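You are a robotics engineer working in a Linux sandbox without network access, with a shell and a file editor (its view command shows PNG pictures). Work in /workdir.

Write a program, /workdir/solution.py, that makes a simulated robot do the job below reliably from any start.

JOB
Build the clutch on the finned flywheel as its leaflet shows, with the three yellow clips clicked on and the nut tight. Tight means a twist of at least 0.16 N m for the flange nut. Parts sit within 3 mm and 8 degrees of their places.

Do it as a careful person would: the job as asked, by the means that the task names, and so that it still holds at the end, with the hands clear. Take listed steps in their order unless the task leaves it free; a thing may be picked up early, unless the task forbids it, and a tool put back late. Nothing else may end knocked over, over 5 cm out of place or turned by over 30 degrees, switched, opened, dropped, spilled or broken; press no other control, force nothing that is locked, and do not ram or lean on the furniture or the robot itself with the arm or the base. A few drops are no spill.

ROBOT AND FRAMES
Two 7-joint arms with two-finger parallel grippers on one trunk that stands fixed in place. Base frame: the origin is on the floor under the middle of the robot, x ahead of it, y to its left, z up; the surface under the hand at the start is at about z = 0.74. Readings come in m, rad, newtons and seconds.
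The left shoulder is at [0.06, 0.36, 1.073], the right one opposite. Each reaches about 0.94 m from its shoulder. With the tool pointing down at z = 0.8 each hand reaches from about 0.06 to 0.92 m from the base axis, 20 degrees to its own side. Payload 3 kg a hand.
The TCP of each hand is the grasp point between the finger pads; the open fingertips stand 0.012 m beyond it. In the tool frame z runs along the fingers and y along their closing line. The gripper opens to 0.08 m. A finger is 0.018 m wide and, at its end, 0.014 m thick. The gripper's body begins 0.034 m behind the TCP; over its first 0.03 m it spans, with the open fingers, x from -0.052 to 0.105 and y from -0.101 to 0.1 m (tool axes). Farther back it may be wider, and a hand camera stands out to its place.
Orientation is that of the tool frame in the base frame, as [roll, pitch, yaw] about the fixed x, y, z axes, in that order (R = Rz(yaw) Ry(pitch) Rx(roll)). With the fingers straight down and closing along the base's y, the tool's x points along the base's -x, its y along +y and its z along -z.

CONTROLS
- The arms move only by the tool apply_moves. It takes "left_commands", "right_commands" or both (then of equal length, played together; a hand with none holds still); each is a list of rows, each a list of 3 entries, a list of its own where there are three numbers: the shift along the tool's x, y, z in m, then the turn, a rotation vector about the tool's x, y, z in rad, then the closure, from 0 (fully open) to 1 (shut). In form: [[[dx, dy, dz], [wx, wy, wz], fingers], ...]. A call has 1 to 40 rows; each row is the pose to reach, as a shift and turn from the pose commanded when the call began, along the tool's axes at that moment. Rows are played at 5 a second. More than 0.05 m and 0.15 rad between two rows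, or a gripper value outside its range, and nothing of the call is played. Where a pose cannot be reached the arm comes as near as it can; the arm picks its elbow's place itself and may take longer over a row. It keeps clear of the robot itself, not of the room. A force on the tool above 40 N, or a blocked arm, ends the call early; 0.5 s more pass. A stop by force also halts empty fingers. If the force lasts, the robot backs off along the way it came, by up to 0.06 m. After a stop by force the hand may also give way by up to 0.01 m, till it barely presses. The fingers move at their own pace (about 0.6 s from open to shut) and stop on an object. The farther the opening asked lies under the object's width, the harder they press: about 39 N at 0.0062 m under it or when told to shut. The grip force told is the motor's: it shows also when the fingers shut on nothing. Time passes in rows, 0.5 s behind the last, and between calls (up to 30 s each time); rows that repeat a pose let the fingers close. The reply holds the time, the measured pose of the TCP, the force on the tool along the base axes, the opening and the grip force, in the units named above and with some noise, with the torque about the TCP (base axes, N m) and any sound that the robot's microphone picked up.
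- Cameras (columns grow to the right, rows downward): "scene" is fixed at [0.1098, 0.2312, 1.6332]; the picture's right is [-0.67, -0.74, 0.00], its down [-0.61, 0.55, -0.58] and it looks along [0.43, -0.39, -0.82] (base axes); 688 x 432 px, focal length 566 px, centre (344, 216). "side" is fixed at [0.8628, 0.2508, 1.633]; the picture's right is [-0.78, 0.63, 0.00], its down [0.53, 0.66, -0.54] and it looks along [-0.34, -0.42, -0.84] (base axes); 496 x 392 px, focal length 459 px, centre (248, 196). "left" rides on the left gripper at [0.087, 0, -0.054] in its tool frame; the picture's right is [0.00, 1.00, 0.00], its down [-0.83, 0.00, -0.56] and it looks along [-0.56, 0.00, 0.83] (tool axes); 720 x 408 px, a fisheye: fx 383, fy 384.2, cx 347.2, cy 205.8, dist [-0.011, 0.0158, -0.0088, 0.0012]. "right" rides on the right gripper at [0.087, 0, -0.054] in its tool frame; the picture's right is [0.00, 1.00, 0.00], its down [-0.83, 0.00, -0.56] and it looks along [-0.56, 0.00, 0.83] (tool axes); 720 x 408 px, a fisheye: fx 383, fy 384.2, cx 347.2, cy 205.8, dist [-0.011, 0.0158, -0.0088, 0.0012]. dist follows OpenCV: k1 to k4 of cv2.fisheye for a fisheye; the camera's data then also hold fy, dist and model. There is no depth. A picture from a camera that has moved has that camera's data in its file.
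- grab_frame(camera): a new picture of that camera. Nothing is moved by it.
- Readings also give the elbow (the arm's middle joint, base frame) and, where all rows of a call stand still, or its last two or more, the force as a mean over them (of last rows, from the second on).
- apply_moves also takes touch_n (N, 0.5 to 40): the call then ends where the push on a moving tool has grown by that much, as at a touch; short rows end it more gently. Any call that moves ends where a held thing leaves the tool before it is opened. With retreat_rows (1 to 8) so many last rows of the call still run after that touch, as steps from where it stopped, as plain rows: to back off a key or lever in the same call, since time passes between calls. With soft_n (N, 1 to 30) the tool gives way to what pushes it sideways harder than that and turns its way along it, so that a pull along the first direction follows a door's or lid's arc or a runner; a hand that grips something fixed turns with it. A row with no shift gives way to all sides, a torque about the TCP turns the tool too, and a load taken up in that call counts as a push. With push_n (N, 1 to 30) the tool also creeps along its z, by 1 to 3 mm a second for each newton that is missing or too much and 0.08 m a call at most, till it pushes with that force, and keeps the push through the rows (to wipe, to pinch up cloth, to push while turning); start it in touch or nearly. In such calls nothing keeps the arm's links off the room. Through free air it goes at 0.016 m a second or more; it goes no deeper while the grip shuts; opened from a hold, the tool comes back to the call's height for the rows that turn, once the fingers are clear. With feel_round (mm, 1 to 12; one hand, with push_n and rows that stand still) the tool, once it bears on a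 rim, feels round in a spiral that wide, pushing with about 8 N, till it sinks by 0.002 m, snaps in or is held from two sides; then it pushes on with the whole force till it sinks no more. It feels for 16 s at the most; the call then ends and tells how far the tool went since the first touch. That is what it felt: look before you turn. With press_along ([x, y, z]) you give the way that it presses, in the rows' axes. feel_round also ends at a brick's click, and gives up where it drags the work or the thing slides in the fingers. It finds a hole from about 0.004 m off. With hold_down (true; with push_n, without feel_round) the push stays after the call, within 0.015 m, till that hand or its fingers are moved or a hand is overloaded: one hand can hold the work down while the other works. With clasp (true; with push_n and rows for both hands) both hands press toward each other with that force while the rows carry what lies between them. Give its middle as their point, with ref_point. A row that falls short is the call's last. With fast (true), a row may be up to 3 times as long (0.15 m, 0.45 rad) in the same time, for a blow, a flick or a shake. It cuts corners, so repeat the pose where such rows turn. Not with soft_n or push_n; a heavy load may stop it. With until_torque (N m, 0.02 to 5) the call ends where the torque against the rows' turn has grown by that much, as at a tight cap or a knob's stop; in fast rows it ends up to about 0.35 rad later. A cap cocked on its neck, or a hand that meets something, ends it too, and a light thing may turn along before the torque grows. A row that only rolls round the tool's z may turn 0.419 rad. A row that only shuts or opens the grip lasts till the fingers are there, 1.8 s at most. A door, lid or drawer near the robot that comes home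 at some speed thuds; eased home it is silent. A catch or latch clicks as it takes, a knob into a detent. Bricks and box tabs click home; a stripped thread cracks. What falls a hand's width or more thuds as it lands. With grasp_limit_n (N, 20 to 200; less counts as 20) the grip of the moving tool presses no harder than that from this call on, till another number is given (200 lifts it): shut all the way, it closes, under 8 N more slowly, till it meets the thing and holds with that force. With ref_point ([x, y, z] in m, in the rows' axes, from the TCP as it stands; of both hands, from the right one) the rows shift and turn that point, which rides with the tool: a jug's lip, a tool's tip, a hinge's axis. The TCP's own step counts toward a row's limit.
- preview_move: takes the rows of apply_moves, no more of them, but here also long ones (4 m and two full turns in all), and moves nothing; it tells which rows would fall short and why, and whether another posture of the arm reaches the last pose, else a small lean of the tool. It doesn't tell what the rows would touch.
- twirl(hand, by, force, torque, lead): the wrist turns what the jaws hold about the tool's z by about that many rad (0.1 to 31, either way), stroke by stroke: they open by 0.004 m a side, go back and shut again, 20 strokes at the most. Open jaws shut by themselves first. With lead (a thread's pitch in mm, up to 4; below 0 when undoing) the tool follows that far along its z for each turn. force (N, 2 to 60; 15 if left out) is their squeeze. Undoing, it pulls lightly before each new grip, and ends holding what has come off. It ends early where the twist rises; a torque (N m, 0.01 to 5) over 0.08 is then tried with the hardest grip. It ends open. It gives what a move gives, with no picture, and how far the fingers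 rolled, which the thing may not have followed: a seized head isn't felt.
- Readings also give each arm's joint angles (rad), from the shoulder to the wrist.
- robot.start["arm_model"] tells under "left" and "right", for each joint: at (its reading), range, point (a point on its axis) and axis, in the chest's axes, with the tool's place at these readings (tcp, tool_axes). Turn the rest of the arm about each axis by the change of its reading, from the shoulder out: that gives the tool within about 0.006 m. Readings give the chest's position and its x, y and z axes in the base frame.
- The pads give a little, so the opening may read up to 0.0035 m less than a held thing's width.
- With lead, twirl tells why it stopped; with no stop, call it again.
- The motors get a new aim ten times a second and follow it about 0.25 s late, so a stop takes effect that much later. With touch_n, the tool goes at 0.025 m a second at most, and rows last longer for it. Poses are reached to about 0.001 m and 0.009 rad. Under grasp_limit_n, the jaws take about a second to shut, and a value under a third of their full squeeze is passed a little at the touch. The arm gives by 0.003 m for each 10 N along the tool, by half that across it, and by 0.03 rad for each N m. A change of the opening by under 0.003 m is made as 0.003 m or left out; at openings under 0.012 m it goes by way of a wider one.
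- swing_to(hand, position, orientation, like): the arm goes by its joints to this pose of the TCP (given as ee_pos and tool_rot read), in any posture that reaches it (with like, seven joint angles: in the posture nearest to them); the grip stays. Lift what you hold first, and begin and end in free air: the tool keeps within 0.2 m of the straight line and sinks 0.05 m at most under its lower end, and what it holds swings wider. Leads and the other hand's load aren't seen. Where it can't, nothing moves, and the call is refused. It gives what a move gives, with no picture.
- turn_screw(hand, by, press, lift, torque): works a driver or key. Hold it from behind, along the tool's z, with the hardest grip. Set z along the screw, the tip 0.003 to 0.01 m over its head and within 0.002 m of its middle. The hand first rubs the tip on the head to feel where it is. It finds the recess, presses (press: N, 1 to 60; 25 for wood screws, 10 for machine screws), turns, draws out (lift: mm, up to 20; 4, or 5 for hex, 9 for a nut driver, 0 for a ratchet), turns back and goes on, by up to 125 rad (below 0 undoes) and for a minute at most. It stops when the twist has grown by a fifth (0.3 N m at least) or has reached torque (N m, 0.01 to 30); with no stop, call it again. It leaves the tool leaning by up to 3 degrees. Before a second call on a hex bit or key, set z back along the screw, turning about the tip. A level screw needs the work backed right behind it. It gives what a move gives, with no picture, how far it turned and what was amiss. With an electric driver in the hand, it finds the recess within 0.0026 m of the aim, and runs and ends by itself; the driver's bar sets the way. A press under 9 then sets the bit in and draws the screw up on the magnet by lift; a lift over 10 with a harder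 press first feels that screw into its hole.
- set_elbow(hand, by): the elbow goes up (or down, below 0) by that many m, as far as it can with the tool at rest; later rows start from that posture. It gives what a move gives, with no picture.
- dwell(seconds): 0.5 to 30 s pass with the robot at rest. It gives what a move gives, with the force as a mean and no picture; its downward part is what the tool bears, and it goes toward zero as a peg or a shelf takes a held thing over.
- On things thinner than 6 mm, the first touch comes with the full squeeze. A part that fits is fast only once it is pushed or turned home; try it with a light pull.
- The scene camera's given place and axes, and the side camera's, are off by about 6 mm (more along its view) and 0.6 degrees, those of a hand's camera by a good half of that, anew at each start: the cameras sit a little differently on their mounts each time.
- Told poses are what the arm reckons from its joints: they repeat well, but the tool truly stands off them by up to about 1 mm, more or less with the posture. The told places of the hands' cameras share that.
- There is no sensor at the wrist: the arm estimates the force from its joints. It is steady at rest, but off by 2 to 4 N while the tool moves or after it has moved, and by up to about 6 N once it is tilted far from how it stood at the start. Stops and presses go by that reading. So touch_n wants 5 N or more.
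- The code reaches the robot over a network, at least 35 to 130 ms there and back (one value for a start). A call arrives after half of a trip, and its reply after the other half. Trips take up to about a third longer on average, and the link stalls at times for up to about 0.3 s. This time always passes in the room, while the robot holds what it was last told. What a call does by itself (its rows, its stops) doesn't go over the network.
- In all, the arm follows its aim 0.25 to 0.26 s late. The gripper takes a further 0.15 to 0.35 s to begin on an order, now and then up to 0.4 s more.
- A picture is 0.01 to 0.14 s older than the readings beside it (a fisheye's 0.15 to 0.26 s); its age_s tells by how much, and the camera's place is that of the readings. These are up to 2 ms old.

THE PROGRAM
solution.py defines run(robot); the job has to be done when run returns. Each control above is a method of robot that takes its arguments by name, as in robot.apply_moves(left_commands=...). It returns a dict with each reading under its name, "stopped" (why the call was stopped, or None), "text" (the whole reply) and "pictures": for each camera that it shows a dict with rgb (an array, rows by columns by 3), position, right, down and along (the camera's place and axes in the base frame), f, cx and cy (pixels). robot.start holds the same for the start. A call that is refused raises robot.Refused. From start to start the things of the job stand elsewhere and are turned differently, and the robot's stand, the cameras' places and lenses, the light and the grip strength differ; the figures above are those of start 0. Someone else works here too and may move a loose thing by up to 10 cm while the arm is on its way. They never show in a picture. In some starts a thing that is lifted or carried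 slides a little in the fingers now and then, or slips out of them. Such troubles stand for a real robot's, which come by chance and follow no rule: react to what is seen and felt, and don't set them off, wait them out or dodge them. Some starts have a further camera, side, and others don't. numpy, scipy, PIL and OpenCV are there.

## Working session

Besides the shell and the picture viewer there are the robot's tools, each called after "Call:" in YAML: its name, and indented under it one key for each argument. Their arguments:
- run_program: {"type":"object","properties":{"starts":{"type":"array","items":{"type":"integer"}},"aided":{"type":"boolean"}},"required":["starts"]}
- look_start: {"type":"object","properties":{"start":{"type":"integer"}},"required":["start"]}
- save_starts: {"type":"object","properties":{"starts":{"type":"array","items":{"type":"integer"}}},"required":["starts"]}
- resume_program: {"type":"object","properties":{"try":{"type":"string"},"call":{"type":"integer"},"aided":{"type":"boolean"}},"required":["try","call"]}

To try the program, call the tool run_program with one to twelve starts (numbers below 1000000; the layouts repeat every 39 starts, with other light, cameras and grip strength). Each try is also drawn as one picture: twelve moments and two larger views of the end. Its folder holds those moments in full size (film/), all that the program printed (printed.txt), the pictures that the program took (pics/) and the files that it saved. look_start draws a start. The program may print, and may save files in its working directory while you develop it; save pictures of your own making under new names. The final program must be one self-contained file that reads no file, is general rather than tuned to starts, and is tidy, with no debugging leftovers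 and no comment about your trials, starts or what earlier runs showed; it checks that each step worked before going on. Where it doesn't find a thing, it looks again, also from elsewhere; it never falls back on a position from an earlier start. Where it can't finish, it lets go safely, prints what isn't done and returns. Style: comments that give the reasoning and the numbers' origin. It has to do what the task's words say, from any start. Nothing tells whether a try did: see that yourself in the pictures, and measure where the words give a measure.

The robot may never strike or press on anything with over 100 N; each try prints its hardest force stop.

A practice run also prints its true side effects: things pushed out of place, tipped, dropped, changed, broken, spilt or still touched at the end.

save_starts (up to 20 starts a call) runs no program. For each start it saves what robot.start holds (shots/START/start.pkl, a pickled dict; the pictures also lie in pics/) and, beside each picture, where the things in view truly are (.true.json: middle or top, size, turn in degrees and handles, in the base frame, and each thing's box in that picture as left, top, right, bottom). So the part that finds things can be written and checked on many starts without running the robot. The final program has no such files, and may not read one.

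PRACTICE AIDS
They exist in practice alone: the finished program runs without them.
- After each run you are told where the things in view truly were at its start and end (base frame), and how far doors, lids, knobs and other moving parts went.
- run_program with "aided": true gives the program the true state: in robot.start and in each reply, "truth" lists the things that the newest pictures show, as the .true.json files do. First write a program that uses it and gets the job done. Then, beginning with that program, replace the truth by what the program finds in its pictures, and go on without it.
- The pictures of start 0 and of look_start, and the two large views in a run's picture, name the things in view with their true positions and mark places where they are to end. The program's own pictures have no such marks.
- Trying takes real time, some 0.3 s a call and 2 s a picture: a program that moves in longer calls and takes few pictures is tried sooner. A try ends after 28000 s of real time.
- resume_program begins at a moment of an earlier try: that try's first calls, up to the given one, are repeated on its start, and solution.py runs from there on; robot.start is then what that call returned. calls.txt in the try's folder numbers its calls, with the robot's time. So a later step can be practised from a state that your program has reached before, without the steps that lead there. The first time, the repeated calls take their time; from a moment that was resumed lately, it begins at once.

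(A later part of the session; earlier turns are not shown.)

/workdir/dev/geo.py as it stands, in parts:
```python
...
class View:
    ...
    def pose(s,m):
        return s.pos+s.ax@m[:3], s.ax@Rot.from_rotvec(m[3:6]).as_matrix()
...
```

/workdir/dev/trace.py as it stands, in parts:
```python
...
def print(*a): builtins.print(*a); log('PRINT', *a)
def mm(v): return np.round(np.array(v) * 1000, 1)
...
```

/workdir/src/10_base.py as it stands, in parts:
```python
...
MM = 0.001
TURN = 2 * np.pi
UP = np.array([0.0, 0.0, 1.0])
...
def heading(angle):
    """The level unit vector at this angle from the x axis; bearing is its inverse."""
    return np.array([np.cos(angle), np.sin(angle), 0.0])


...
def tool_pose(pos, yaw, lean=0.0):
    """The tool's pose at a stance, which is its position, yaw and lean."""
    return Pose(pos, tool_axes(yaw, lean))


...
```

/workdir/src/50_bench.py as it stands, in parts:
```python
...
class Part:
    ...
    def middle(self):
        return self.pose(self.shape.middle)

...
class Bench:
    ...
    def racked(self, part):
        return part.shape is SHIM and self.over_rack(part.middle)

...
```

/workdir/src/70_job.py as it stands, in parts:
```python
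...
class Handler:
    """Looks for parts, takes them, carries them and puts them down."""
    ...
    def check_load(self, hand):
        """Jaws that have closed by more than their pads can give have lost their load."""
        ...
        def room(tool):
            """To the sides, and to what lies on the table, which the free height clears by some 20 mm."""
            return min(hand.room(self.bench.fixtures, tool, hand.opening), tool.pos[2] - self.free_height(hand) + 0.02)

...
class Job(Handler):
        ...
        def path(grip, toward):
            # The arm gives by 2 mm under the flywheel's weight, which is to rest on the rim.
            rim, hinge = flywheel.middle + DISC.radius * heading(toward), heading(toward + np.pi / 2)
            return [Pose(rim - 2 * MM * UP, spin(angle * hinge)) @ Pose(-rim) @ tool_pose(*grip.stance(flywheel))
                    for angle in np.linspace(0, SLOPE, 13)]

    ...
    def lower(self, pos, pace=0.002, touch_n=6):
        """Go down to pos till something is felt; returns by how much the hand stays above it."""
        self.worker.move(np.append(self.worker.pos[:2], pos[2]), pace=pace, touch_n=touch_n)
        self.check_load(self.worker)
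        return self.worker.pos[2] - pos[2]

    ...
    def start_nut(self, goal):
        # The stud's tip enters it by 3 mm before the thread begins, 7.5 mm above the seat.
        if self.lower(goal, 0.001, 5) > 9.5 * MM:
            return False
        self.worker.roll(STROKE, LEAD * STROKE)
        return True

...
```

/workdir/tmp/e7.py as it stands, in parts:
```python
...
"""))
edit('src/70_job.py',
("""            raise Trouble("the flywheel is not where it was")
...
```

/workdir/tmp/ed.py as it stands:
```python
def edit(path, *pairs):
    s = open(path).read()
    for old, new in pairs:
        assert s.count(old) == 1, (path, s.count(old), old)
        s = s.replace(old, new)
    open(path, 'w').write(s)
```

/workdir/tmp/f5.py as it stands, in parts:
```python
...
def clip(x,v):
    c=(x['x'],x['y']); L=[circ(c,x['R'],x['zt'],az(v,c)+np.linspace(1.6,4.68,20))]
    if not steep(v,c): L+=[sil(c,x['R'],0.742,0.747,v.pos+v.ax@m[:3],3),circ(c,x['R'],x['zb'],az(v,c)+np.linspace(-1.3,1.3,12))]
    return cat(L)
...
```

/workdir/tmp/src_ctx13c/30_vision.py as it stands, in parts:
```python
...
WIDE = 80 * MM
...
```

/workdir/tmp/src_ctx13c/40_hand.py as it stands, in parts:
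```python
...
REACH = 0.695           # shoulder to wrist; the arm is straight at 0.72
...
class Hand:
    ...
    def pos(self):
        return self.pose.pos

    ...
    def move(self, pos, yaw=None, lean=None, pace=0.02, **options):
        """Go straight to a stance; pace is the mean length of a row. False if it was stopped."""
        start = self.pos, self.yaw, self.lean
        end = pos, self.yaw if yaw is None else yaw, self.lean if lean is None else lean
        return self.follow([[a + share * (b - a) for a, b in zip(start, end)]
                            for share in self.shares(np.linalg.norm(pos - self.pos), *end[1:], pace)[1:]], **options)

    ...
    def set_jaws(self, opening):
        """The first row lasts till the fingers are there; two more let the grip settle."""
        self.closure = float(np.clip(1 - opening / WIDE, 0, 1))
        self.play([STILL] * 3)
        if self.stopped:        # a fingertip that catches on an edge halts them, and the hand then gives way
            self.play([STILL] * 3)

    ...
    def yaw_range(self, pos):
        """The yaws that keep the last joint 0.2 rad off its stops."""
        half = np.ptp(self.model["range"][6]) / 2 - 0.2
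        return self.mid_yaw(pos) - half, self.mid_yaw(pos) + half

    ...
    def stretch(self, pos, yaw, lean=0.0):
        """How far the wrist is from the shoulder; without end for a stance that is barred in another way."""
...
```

```bash
cd /workdir && grep -v "route ->\|look ->" runs/065_start173/log.txt | awk '/make_sure/{f=1} f' | head -26 | cut -c1-200; echo; n=$(grep -n "jaws closed to 0.0" runs/061_start170/log.txt | head -1| cut -d: -f1); sed -n $((n-22)),$((n))p runs/061_start170/log.txt | cut -c1-180; grep "survey ->" runs/061_start170/log.txt; echo;  n=$(grep -n "nut would not" runs/061_start174/log.txt | head -1| cut -d: -f1); sed -n $((n-40)),$((n))p runs/061_start174/log.txt | cut -c1-180
```

```text
  59   202  make_sure shim
  60   204   . r [ 593.  -139.4  108.9] o80.0 g0 F [-0.7, -1.7, 0.4] Tz 0.01 e-283 swing 
  62   205    measure_flywheel -> [ 580.  -146.4   -1.1] y95.0 t0.00 m0.75
  62   205   find_on_seat -> shim [-0. -0. 16.] y-106.8 t0.62 m0.94 
  62   205   push_home shim
  63   207    . r [ 592.9 -139.4  108.9] o12.2 g0 F [-0.6, -1.9, 0.5] Tz 0.04 e-283  
  64   208    . r [ 559.4 -161.1   99.6] o12.2 g0 F [-0.6, 0.8, 0.5] Tz 0.03 e-289 swing 
  65   211     . r [ 559.4 -161.    54.4] o12.2 g0 F [-1.2, -0.2, 3.0] Tz 0.21 e-278 {'touch_n': 6} 
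  65   211    lower -> -0.5
  66   213     . r [ 559.4 -160.9   43.7] o12.2 g0 F [-0.8, -1.1, 0.7] Tz 0.15 e-277 {'touch_n': 9} 
  66   213    lower -> -0.2
  67   215    . r [ 559.3 -161.    43.7] o42.2 g0 F [-0.9, -1.1, 0.7] Tz 0.14 e-277  
  68   216    . r [ 558.8 -161.1   99.8] o42.2 g0 F [-0.3, -0.3, -0.4] Tz -0.09 e-289  
  69   218   . r [ 584.  -132.1  109.1] o42.2 g0 F [-1.6, -2.2, -1.4] Tz -0.05 e-280 swing 
  71   219    measure_flywheel -> [ 579.9 -146.4   -1. ] y95.1 t0.00 m0.92
  71   219   find_on_seat -> shim [-0.1  0.1 -1. ] y-0.0 t0.00 m0.92 
  71   219  mount ======== shim
  71   219   examine shim [644.1  39.3  13.9] y0.0 t0.00 right yaw 3.14 lean 0.00 feel 0
  72   222    . r [644.2  39.9  99.6] o42.2 g0 F [-0.8, -1.0, -0.1] Tz -0.06 e-199 swing 
  74   223    locate -> True shim [644.6  40.   13.9] y0.0 t0.00 m1.00 
  74   223   take shim [644.6  40.   13.9] y0.0 t0.00 right yaw 3.14 lean 0.00 feel 0
  75   225    . r [644.2  39.8  99.7] o24.1 g0 F [-0.9, -1.1, -0.1] Tz -0.06 e-199  
  76   226    . r [644.3  40.3  53.6] o24.1 g0 F [-0.1, -1.3, 1.3] Tz -0.01 e-193  
  79   228    . r [644.5  39.9  46.3] o24.1 g0 F [-1.0, -1.3, 0.6] Tz -0.15 e-194  
  80   230    . r [644.5  39.3  23.3] o24.1 g0 F [-0.6, -1.6, 1.6] Tz 0.09 e-189 {'touch_n': 8} 
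  81   232    . r [644.4  39.2  23.2] o15.8 g40 F [-0.6, -1.6, 1.7] Tz 0.08 e-189  

 346   400   . r [ 534.3 -283.4  100.7] o20.5 g0 F [1.4, 0.3, 0.2] Tz -0.03 e-342  
 346   400   make_sure clip
 346   400    route -> (1, True)
 347   401    . r [ 558.5 -250.9  109.7] o20.5 g0 F [0.2, -1.1, -2.4] Tz 0.09 e-325 swing 
 349   402     look -> pic 83 yaw 0.94 lean -0.00
 349   402     measure_flywheel -> [ 549.1 -264.     0.2] y113.4 t0.00 m0.73
 349   402    find_on_seat -> clip [-0.2  0.3  1.9] y0.0 t0.00 m0.93 
 349   402  mount ======== clip
 349   402   fetch clip
 349   402    examine clip [ 844.1 -430.2    0. ] y-0.0 t0.00 right yaw 0.00 lean 0.30 feel 0
 349   402     route -> (1, True)
 350   405     . r [ 819.5 -430.   100.2] o20.5 g0 F [1.5, 0.7, -1.2] Tz 0.03 e-387 swing 
 352   406     look -> pic 84 yaw -0.00 lean 0.30
 352   406     locate -> True clip [ 846.7 -431.6    0. ] y0.0 t0.00 m1.00 
 352   406    take clip [ 846.7 -431.6    0. ] y0.0 t0.00 right yaw 0.00 lean 0.30 feel 0
 353   408     . r [ 819.6 -430.1  100.3] o31.7 g0 F [1.7, 0.5, -1.5] Tz 0.05 e-387  
 354   409     . r [ 819.6 -430.1  100.3] o23.8 g0 F [1.8, 0.4, -1.5] Tz 0.05 e-387  
 355   410     . r [ 838.8 -432.2   48.3] o23.8 g0 F [-0.5, -3.3, -1.1] Tz 0.2 e-388  
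 357   411     look -> pic 85 yaw 0.00 lean 0.30
 358   412     . r [ 842.  -431.4   39.5] o23.8 g0 F [0.4, -2.2, -2.3] Tz 0.19 e-388  
 359   414     . r [ 847.6 -431.6   16.8] o23.8 g0 F [-0.1, -3.8, 0.7] Tz 0.07 e-389 {'touch_n': 8} 
 360   416     . r [ 848.6 -431.8   17.7] o0.0 g29 F [-1.1, -2.4, 0.2] Tz 0.09 e-388  
 360   416  PRINT Setback 1: the jaws closed to 0.0 mm on the clip.
  40    42   survey -> fw [ 547.9 -262.9    0. ] y114.0 t0.00; drum [ 537. -450.]; bush [ 784. -201.]; shoe [ 467. -153.]; shoe [ 695. -181.]; shoe [ 666. -256.]; nut [703. -69.]; clip [ 762. -311.]; clip [ 643. -325.]; clip [ 844. -430.]; shim [645. -60.]; shim [ 645. -106.]; shim [645. -13.]
 403   462   survey -> fw [ 548.4 -263.4    0. ] y114.0 t0.00; drum [ 537. -450.]; bush [ 785. -202.]; nut [703. -69.]; clip [ 815. -368.]

 605   748   look -> pic 133 yaw 3.39 lean 0.00
 605   748     refit nut [-0.  0. -0.] m0.96
 605   748   load nut [-0.6  0.  16.5] shift [-0.  0. -0.] tilt 0.01 m0.96 
 605   748   measure_flywheel -> [564.2 -80.9   0.1] y112.5 t0.00 m0.87
 606   750   . r [564.8 -79.8  95. ] o18.4 g35 F [2.5, -1.9, -0.9] Tz -0.05 e-272  
 606   750   line_up 
 608   751    look -> pic 134 yaw 3.39 lean 0.00
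 608   751      refit nut [-0.  0. -0.] m0.98
 608   751    load nut [-0.6  0.  16.5] shift [-0. -0. -0.] tilt 0.00 m0.98 
 608   751    measure_flywheel -> [564.8 -80.8   0.4] y112.3 t0.00 m0.85
 609   752    . r [564.9 -79.9  92.7] o18.4 g36 F [0.0, -1.2, 0.0] Tz -0.03 e-269  
 610   752    . r [565.9 -81.4  92.7] o18.4 g36 F [-0.1, 0.1, 0.0] Tz -0.16 e-271  
 612   754    look -> pic 135 yaw 3.39 lean 0.00
 612   754      refit nut [-0.  0. -0.] m1.00
 612   754    load nut [-0.6  0.  16.5] shift [-0.  0. -0.] tilt 0.00 m1.00 
 612   754    measure_flywheel -> [564.9 -80.8   0.6] y112.2 t0.00 m0.81
 613   754    . r [566.  -80.2  91.2] o18.4 g35 F [0.7, 0.1, 0.7] Tz -0.14 e-270  
 614   755    . r [565.1 -81.3  92.3] o18.4 g35 F [0.5, 0.7, 0.0] Tz -0.12 e-272  
 616   756    look -> pic 136 yaw 3.39 lean 0.00
 616   756      refit nut [-0.  0. -0.] m0.98
 616   756    load nut [-0.6  0.  16.5] shift [ 0. -0.  0.] tilt 0.01 m0.98 
 616   756    measure_flywheel -> [564.9 -81.    0.4] y112.1 t0.00 m0.84
 617   757    . r [565.2 -80.3  92.2] o18.4 g35 F [1.1, -0.8, -0.9] Tz -0.11 e-271  
 618   758    . r [565.7 -81.   91.9] o18.4 g35 F [1.5, -0.2, -0.7] Tz -0.09 e-272  
 620   759    look -> pic 137 yaw 3.39 lean 0.00
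 620   759      refit nut [-0.  0. -0.] m1.00
 620   759    load nut [-0.6  0.  16.5] shift [-0.  0. -0.] tilt 0.00 m1.00 
 620   759    measure_flywheel -> [565.1 -80.9   0.5] y112.2 t0.00 m0.82
 620   759   line_up -> goal [565.7 -80.7  78.9] off [ 0.  -0.3 12.7]
 621   761    . r [565.4 -80.9  88.7] o18.4 g35 F [0.4, 0.2, 0.1] Tz -0.19 e-270 {'touch_n': 5} ['stopped in row 6 (right hand): the force on the tool changed by as much as was ask
 621   761   lower -> 9.8
 621   761   line_up 
 622   762    . r [565.8 -81.1  91.9] o18.4 g35 F [1.4, 0.4, -2.8] Tz -0.06 e-273  
 624   763    look -> pic 138 yaw 3.38 lean 0.00
 624   763      refit nut [-0.  0. -0.] m1.00
 624   763    load nut [-0.6  0.  16.5] shift [ 0. -0.  0.] tilt 0.01 m1.00 
 624   763    measure_flywheel -> [565.  -80.9   0.5] y112.2 t0.00 m0.82
 624   763   line_up -> goal [565.6 -80.7  78.9] off [-0.  -0.3 12.8]
 625   765    . r [565.5 -80.9  88.6] o18.4 g35 F [0.1, 1.2, -0.7] Tz -0.13 e-272 {'touch_n': 5} ['stopped in row 7 (right hand): the force on the tool changed by as much as was as
 625   765   lower -> 9.7
 625   765  PRINT Setback 2: the nut would not go on.
```

```bash
cd /workdir && for f in runs/0[56]*/log.txt; do awk -v f=$f '/======== nut/{n=1} n&&/line_up -> goal/{g=1; off=$0; sub(/.*off/,"",off)} g&&/ \. [lr] /{last=$0} g&&/lower ->/{F=last; sub(/.* F /,"",F); sub(/Tz.*/,"",F); printf "%s %s %s %s| ", substr(f,15,3), $NF, F, (last~/stopped/)?"S":""; g=0}' $f; done; echo;  n=$(grep -n "nut would not" runs/061_start174/log.txt | head -1| cut -d: -f1); sed -n "$n,\$p" runs/061_start174/log.txt | grep -A8 "line_up ->" | cut -c1-180
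```

```text
113 7.2 [-0.8, -0.5, -0.5]  S| 126 7.5 [-0.6, 1.0, 0.7]  S| 133 9.2 [-3.0, 1.6, -1.8]  S| 138 7.5 [1.2, -0.9, 1.2]  S| 147 7.6 [-0.7, 0.8, 1.4]  S| 148 7.5 [-4.1, -0.6, -0.2]  S| 149 7.5 [3.4, 1.5, 1.2]  S| 150 7.1 [0.7, -1.2, -5.0]  S| 151 7.7 [0.8, -0.7, 3.0]  S| 152 7.7 [-2.2, -0.2, 0.9]  S| 153 7.6 [0.0, -1.7, -0.9]  S| 113 7.4 [0.7, -0.5, 1.5]  S| 114 7.3 [-0.6, -0.7, -0.3]  S| 117 7.6 [1.0, 1.5, 0.5]  S| 124 7.7 [0.0, -2.5, -0.8]  S| 135 7.9 [-0.2, -2.1, 1.6]  S| 138 7.5 [0.7, -1.5, 1.4]  S| 153 9.9 [0.0, -1.8, -0.5]  S| 153 7.5 [-1.4, -1.8, 0.6]  S| 154 7.9 [0.0, 0.7, -0.5]  S| 155 7.8 [-1.4, 0.1, -1.9]  S| 156 7.9 [-1.3, -1.4, 0.2]  S| 158 9.4 [1.6, -0.9, -1.4]  S| 157 7.6 [2.1, 1.3, 0.5]  S| 159 7.6 [-1.5, -1.4, 2.9]  S| 160 9.6 [2.7, 1.5, -1.1]  S| 160 7.2 [3.6, -0.7, -2.6]  S| 161 7.9 [-1.6, -0.1, 0.0]  S| 162 8.5 [-0.7, -1.3, -2.1]  S| 163 7.6 [-0.4, -0.3, 1.9]  S| 164 7.5 [-0.2, 1.1, 0.9]  S| 165 9.8 [0.7, 1.7, -1.3]  S| 165 9.4 [1.4, 1.4, -1.3]  S| 166 7.7 [-1.2, 1.6, 0.3]  S| 167 7.9 [-0.4, 1.2, 1.5]  S| 168 7.7 [0.0, -0.9, -0.5]  S| 169 7.8 [-1.1, 1.0, 2.5]  S| 170 7.5 [1.5, -1.4, -5.7]  S| 171 8.0 [0.0, -0.3, 0.5]  S| 172 7.4 [-0.4, -1.2, 0.3]  S| 174 9.8 [0.4, 0.2, 0.1]  S| 174 9.7 [0.1, 1.2, -0.7]  S| 174 7.1 [1.5, 0.3, 0.3]  S| 175 7.7 [-0.4, -1.2, 0.2]  S| 176 7.3 [-0.9, -2.2, 0.0]  S| 177 7.5 [0.1, -0.3, -0.4]  S| 180 7.2 [-1.2, -0.6, -2.2]  S| 181 7.5 [2.0, -0.7, 1.0]  S| 
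 698   856   line_up -> goal [565.4 -80.5  79.5] off [-0.2 -0.1 13.2]
 699   858    . r [565.1 -80.7  86.6] o18.4 g35 F [1.5, 0.3, 0.3] Tz -0.27 e-340 {'touch_n': 5} ['stopped in row 9 (right hand): the force on the tool changed by as much as was ask
 699   858   lower -> 7.1
 700   861   . r [565.5 -80.7  85.7] o18.4 g35 F [-0.9, 1.3, 0.2] Tz -0.14 e-236  
 701   862   . r [565.6 -80.8  85.7] o26.4 g0 F [-0.2, 0.2, 0.2] Tz -0.09 e-236  
 702   864   . r [565.1 -80.8 114.5] o26.4 g0 F [1.4, 0.3, -2.1] Tz -0.13 e-246  
 702   864   make_sure nut
 702   864    route -> (1, True)
 703   870    . r [550.9 -84.2 113.9] o26.4 g0 F [0.7, 0.5, -0.4] Tz -0.18 e-272 swing 
```

```bash
cd /workdir && for r in 056_start158 058_start165; do awk '/======== nut/{n=1} n' runs/$r/log.txt | grep -A14 "lower -> 9.4" | grep -v "route\|look" | cut -c1-150; done; sed -n 30,228p src/40_hand.py
```

```text
 498   618   lower -> 9.4
 499   621   . r [ 468.5 -160.    86.4] o18.2 g41 F [-0.6, -1.5, -1.4] Tz -0.03 e-255  
 500   622   . r [ 468.8 -160.3   87.6] o26.4 g0 F [2.3, -0.5, 0.3] Tz -0.01 e-256  
 501   623   . r [ 469.2 -160.1  115. ] o26.4 g0 F [0.8, -0.6, -0.6] Tz 0.06 e-278  
 501   623   make_sure nut
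 502   630    . r [ 453.3 -162.9  114.4] o26.4 g0 F [0.3, 0.9, -0.4] Tz 0.08 e-308 swing 
 504   631     measure_flywheel -> [ 469.1 -159.9    0.4] y57.1 t0.00 m0.65
 504   631    find_on_seat -> nut [-0.1 -0.1  8.2] y-15.6 t0.00 m0.98 
 505   632    . r [ 453.4 -163.   114.5] o30.2 g0 F [0.2, 1.0, -0.2] Tz 0.08 e-308  
 506   634    . r [ 469.3 -160.1   87.8] o30.2 g0 F [-0.1, -0.4, -1.7] Tz 0.09 e-297  
 507   636    . r [ 469.3 -160.1   87.8] o18.2 g41 F [0.1, -0.5, -1.9] Tz 0.09 e-296  
 508   639    . r [ 469.  -159.7   87.2] o18.2 g41 F [0.8, 0.0, -1.3] Tz 0.05 e-233  
 509   640    . r [ 469.  -159.7   87.2] o30.2 g0 F [0.1, 0.9, -1.2] Tz 0.06 e-233  
 504   642   lower -> 9.4
 505   645   . r [732.6 -68.   88.9] o18.5 g30 F [-0.3, -0.6, -1.1] Tz -0.09 e-224  
 506   647   . r [732.7 -68.1  88.8] o26.6 g0 F [-0.8, -0.1, -0.5] Tz -0.18 e-226  
 507   648   . r [733.3 -68.3 114.4] o26.6 g0 F [-0.4, -0.3, -1.4] Tz -0.04 e-226  
 507   648   make_sure nut
 508   654    . r [718.3 -69.5 114.6] o26.6 g0 F [0.2, 0.0, 0.0] Tz 0.03 e-251 swing 
 510   656     measure_flywheel -> [733.7 -68.1   0.6] y14.5 t0.00 m0.68
 510   656    find_on_seat -> nut [0.1 0.3 8.4] y25.3 t0.01 m0.98 
 511   658    . r [718.3 -69.4 114.5] o30.5 g0 F [0.2, 0.0, 0.0] Tz 0.02 e-251  
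 512   660    . r [733.9 -68.3  88.2] o30.5 g0 F [0.0, 0.1, -1.3] Tz -0.08 e-248  
 513   661    . r [733.5 -68.5  87.7] o18.5 g30 F [-0.8, 0.2, -1.7] Tz -0.04 e-248  
 514   665    . r [733.5 -68.3  87. ] o18.5 g30 F [2.0, 1.8, -1.3] Tz 0.07 e-160  
 515   667    . r [733.6 -68.4  87.3] o30.5 g0 F [1.8, 1.2, -0.6] Tz -0.06 e-160  
        self.told_mount = self.mount = self.pose.inverse() @ camera_pose(start["pictures"][side])
        self.yaw, self.lean = bearing(self.pose.axes[:, 1]) - np.pi / 2, 0.0
        self.closure = float(np.clip(1 - self.opening / WIDE, 0, 1))
        self.wood = None        # the table's chroma to this hand's camera
        self.load = None

    def read(self, reply):
        mine = lambda name: np.array(reply[f"{self.side}_{name}"], float)
        self.pose = Pose(mine("ee_pos"), Rotation.from_euler("xyz", mine("tool_rot")).as_matrix())
        self.opening, self.joints = float(mine("opening")), mine("joint angles")
        self.force, self.torque = mine("contact_force"), mine("torque")
        self.stopped = reply["stopped"]
        self.snapped |= any(line.startswith("heard") and "snap" in line for line in reply["text"].splitlines())

    @property
    def pos(self):
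        return self.pose.pos

    def look(self):
        """A picture is up to 0.26 s old, so the arm first rests for longer than that."""
        self.read(self.robot.dwell(seconds=0.5))
        return View(self, self.robot.grab_frame(camera=self.side)["pictures"][self.side])

    def play(self, rows, **options):
        """Play rows of (shift, turn) with the jaws as they were last told."""
        rows = [[[float(v) for v in shift], [float(v) for v in turn], self.closure] for shift, turn in rows]
        self.read(self.robot.apply_moves(**{f"{self.side}_commands": rows}, **options))

    def follow(self, stances, **options):
        """Pass through these stances (position, yaw, lean), one in each row. False if it was stopped."""
        for batch in (stances[i:i + 40] for i in range(0, len(stances), 40)):
            start = self.pose
            # What the tool stands off its nominal attitude is taken out on the way.
            slack = Rotation.from_matrix(tool_axes(self.yaw, self.lean).T @ start.axes).as_rotvec()
            turns = [start.axes.T @ tool_axes(yaw, lean) @ spin(left * slack)
                     for (_, yaw, lean), left in zip(batch, np.linspace(1, 0, len(batch) + 1)[1:])]
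            self.play([((stance[0] - start.pos) @ start.axes, Rotation.from_matrix(turn).as_rotvec())
                       for stance, turn in zip(batch, turns)], **options)
            _, self.yaw, self.lean = batch[-1]
            if self.stopped:
                self.take_attitude()
                return False
        return True

    def pass_through(self, poses):
        """The same for any poses of the tool, which has to end in the attitude in which it began."""
        steps = [self.pose.inverse() @ pose for pose in poses]
        self.play([(step.pos, Rotation.from_matrix(step.axes).as_rotvec()) for step in steps])

    def turn_to(self, yaw, lean):
        """How far the tool has to turn for this attitude."""
        return abs(yaw - self.yaw) + abs(lean - self.lean)

    def shares(self, length, yaw, lean, pace):
        """For each row of a move, the share of it that is then done.

        It eases in and out, with rows up to 1.3 times the mean; so 0.11 rad keeps under the limit of 0.15.
        """
        slack = Rotation.from_matrix(tool_axes(self.yaw, self.lean).T @ self.pose.axes).magnitude()
        angle = self.turn_to(yaw, lean) + slack
        shares = np.linspace(0, 1, 1 + int(np.ceil(max(1, length / pace, angle / 0.11))))
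        return shares - 0.3 * np.sin(TURN * shares) / TURN

    def move(self, pos, yaw=None, lean=None, pace=0.02, **options):
        """Go straight to a stance; pace is the mean length of a row. False if it was stopped."""
        start = self.pos, self.yaw, self.lean
        end = pos, self.yaw if yaw is None else yaw, self.lean if lean is None else lean
        return self.follow([[a + share * (b - a) for a, b in zip(start, end)]
                            for share in self.shares(np.linalg.norm(pos - self.pos), *end[1:], pace)[1:]], **options)

    def roll(self, angle, sink=0.0, step=0.35, wait=0, **options):
        """Turn the upright tool clockwise, as seen from above, and go down by sink meanwhile."""
        shares = np.linspace(0, 1, 2 + int(abs(angle) / step))[1:]
        self.play([STILL] * wait + [((0, 0, s * sink), (0, 0, s * angle)) for s in shares], **options)
        self.take_attitude()

    def take_attitude(self):
        """Take yaw and lean from the readings; a lean within the arm's accuracy counts as none."""
        ahead = bearing(self.pose.axes[:, 1]) - np.pi / 2
        self.yaw = self.wound(ahead, self.pos)
        self.lean = np.round(np.arcsin(self.pose.axes[:, 2] @ heading(ahead)) / 0.05) * 0.05

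    def chain(self, joints):
        """The tool's pose at these joint angles, and each joint's axis and a point on it."""
        frame, axes, points = self.chest, [], []
        for turn, axis, point in zip(joints - self.model["at"], self.model["axis"], self.model["point"]):
            axes.append(frame.axes @ axis)
            points.append(frame(point))
            frame = frame @ Pose(point, spin(turn * axis)) @ Pose(-point)
        return frame @ Pose(self.model["tcp"], self.model["tool_axes"].T), np.array(axes), np.array(points)

    def toward(self, joints, goal, free=1):
        """Joint angles that bring the tool nearer to this pose, by the least motion of the free joints."""
        tool, axes, points = self.chain(joints)
        miss = np.r_[goal.pos - tool.pos, Rotation.from_matrix(goal.axes @ tool.axes.T).as_rotvec()]
        effect = np.c_[np.cross(axes, tool.pos - points), axes].T * free
        return joints + np.clip(np.linalg.lstsq(effect, miss, rcond=0.01)[0], -0.4, 0.4)

    def posture(self, pos, yaw, lean):
        """Joint angles for this stance with the upper arm untwisted, which keeps the elbow on top."""
        ahead, goal = bearing(pos - self.shoulder), tool_pose(pos, yaw, lean)
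        # The first guess points the arm at the place, with the elbow bent as for the middle of the table.
        joints = np.array([-self.out * ahead, 0.4, 0, 2.0, 0, 0.75, -self.out * (ahead - yaw)])
        for _ in range(10):
            joints = self.toward(joints, goal, free=(1, 1, 0, 1, 1, 1, 1))
        return np.clip(joints, *self.model["range"].T)

    def can_follow(self, joints, poses):
        """Whether rows through these poses keep the joints off their stops, and the elbow off the wall.

        In rows all joints share a turn of the tool, which swings the elbow by 30 mm for each rad.
        The wall stands 0.17 m beside the shoulder, and the forearm takes 0.11 m of that.
        """
        def outward(joints):
            return self.out * (self.chain(joints)[2][3, 1] - self.shoulder[1])

        most = max(outward(joints), 0.035) + 5 * MM
        for pose in poses:
            joints = self.toward(joints, pose)
            if outward(joints) > most or (joints != np.clip(joints, *self.model["range"].T)).any():
                return False
        return True

    def swing(self, pos, yaw, lean):
        """Go by the joints. Over many straight moves the elbow would wander, and a wall stands close beside it."""
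        try:
            self.read(self.robot.swing_to(
                hand=self.side, position=pos.tolist(), like=self.posture(pos, yaw, lean).tolist(),
                orientation=Rotation.from_matrix(tool_axes(yaw, lean)).as_euler("xyz").tolist()))
        except self.robot.Refused:
            self.move(pos, yaw, lean)
        self.take_attitude()

    def settle(self, pos):
        """Take out the last half millimetre that friction in the joints leaves."""
        for _ in range(2):
            if apart(pos, self.pos) > 0.4 * MM:
                self.move(self.pos + 0.7 * (pos - self.pos))

    def press(self, force, rows):
        """Push along the fingers with this force, for so many rows of 0.2 s."""
        self.play([STILL] * rows, push_n=force)

    def press_slowly(self, force):
        """Go along the fingers at 5 mm a second till this force is felt, after which the hand gives way by itself.

        For a snap fit: a controlled push would lunge forward as its resistance drops away.
        """
        self.play([((0, 0, depth * MM), STILL[1]) for depth in range(1, 26)], touch_n=force)

    def ease(self):
        """Take a push off again: the arm gives 0.3 mm for each newton."""
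        self.play([((0, 0, -0.3 * MM * max(self.force[2], 0)), STILL[1])] * 2)

    def set_jaws(self, opening):
        """The first row lasts till the fingers are there; two more let the grip settle."""
        self.closure = float(np.clip(1 - opening / WIDE, 0, 1))
        self.play([STILL] * 3)
        if self.stopped:        # a fingertip that catches on an edge halts them, and the hand then gives way
            self.play([STILL] * 3)

    def mid_yaw(self, pos):
        """The yaw at which the last joint is in the middle of its range."""
        return bearing(pos - self.shoulder) + self.out * self.model["range"][6].mean()

    def wound(self, yaw, pos):
        """The yaw, give or take whole turns, that lies nearest to that."""
        return self.mid_yaw(pos) + wrap(yaw - self.mid_yaw(pos))

    def yaw_range(self, pos):
        """The yaws that keep the last joint 0.2 rad off its stops."""
        half = np.ptp(self.model["range"][6]) / 2 - 0.2
        return self.mid_yaw(pos) - half, self.mid_yaw(pos) + half

    def can_descend(self, pos, yaw, lean):
        """Whether the arm gets above a stance and down to it: a slow but full test.

        At steep leans the wrist's joints come to their stops, and the arm would then swing its elbow out to the wall.
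        """
        poses = descent(pos, yaw, lean)
        joints = self.posture(poses[0].pos, yaw, lean)
        miss = poses[0].inverse() @ self.chain(joints)[0]
        return (np.linalg.norm(miss.pos) < 2 * MM and Rotation.from_matrix(miss.axes).magnitude() < 0.02
                and self.can_follow(joints, poses))

    def wrist(self, tool):
        """The wrist's centre lies 0.21 m behind the TCP and 0.088 m aside, toward the shoulder."""
        back = tool((0, 0, -0.21))
        aside = (self.shoulder - back) @ tool.axes * (1, 1, 0)
        return back + 0.088 * tool.axes @ aside / np.linalg.norm(aside)

    def stretch(self, pos, yaw, lean=0.0):
        """How far the wrist is from the shoulder; without end for a stance that is barred in another way."""
        (low, high), wrist = self.yaw_range(pos), self.wrist(tool_pose(pos, yaw, lean))
        arm = wrist - self.shoulder
        # A wrist that is below the shoulder has to come down past its height.
        folded = np.linalg.norm(arm * (1, 1, arm[2] > 0)) < FOLDED
        # It needs 0.09 m, and the other hand, which is parked meanwhile, 0.1 m.
        crowded = apart(wrist, PARKED * (1, -self.out, 1)) < 0.24
```

```bash
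cd /workdir && cat > tmp/e8.py <<'EOF'
import sys; sys.path.insert(0,'tmp')
from ed import edit
edit('src/70_job.py',
("""        if self.lower(goal, 0.001, 5) > 9.5 * MM:
            return False
        self.worker.roll""","""        # Where it catches on the tip's chamfer, a firmer push guides it in.
        if self.lower(goal, 0.001, 5) > 8.7 * MM and self.lower(goal, 0.001, 11) > 9.5 * MM:
            return False
        self.worker.roll"""))
EOF
python3 tmp/e8.py; cat > dev/inject.py <<'EOF'

# ---- practice only: drop parts in awkward places ----
PATIENCE = 12
_I = dict(rng=None, left=3, plan=None)
def _rng(j):
    if _I['rng'] is None:
        _I['rng'] = np.random.default_rng(int(abs(j.bench.flywheel.middle[:2].sum()) * 1e7))
        _I['plan'] = set(_I['rng'].choice(12, 3, replace=False, p=np.array([1,1,1,1.3,1.3,1.3,1.3,1.3,1.3,2,2,2])/16.8).tolist())
    return _I['rng']
def _drop(j, hand, what):
    print('INJECT', hand.load.part.shape.name, what, mm(hand.pos[:2]).round())
    _I['plan'].discard(len(j.bench.seated)); hand.set_jaws(hand.opening + 12 * MM); hand.move(hand.pos + 0.03 * UP); hand.set_jaws(0.0); j.check_load(hand)
_carry = Handler.carry
def _icarry(j, hand, pos, yaw, lean=0.0):
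    r = _rng(j); b = j.bench; part = hand.load.part; sh = part.shape
    if part is not b.flywheel and len(b.seated) in _I['plan'] and not hand.lean and r.random() < 0.55:
        for _ in range(20):
            others = [p for p in b.loose if p is not part and not b.racked(p)]
            if r.random() < 0.6 or not others: what = 'rack'; at = b.rack.pose(np.append(r.uniform(-1, 1, 2) * (0.06 + 0.6 * sh.radius, 0.013 + 0.6 * sh.radius), 0))
            else: o = others[r.integers(len(others))]; what = o.shape.name; at = o.middle + heading(r.uniform(0, TURN)) * (o.shape.radius + 0.6 * sh.radius) * np.sqrt(r.random())
            at[2] = b.level + 0.03; y = np.clip(hand.yaw, *hand.yaw_range(at))
            if hand.stretch(at, y) < REACH - 0.02 and hand.room(b.fixtures, tool_pose(at, y), WIDE) > 0.02 and _carry(j, hand, at, y): _drop(j, hand, what)
    return _carry(j, hand, pos, yaw, lean)
Handler.carry = _icarry
_go = Handler.go
def _igo(j, hand, pos, yaw=None, lean=None, **o):
    if hand.load and j.bench.pending and o.get('pace') == 0.012 and yaw is not None and len(j.bench.seated) in _I['plan']:
        _go(j, hand, hand.pos + _rng(j).uniform(0.2, 0.95) * (pos - hand.pos), yaw, lean, **o); _drop(j, hand, 'flywheel')
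    return _go(j, hand, pos, yaw, lean, **o)
Handler.go = _igo
EOF
awk 'length>120' src/*.py; cp -r src tmp/src_ctx14a; dev/build.sh dev/trace.py dev/inject.py; df -h /workdir | tail -1; du -sh runs
```

```text
/dev/vda        252G  4.5G   77G   6% /
2.9G	runs
```

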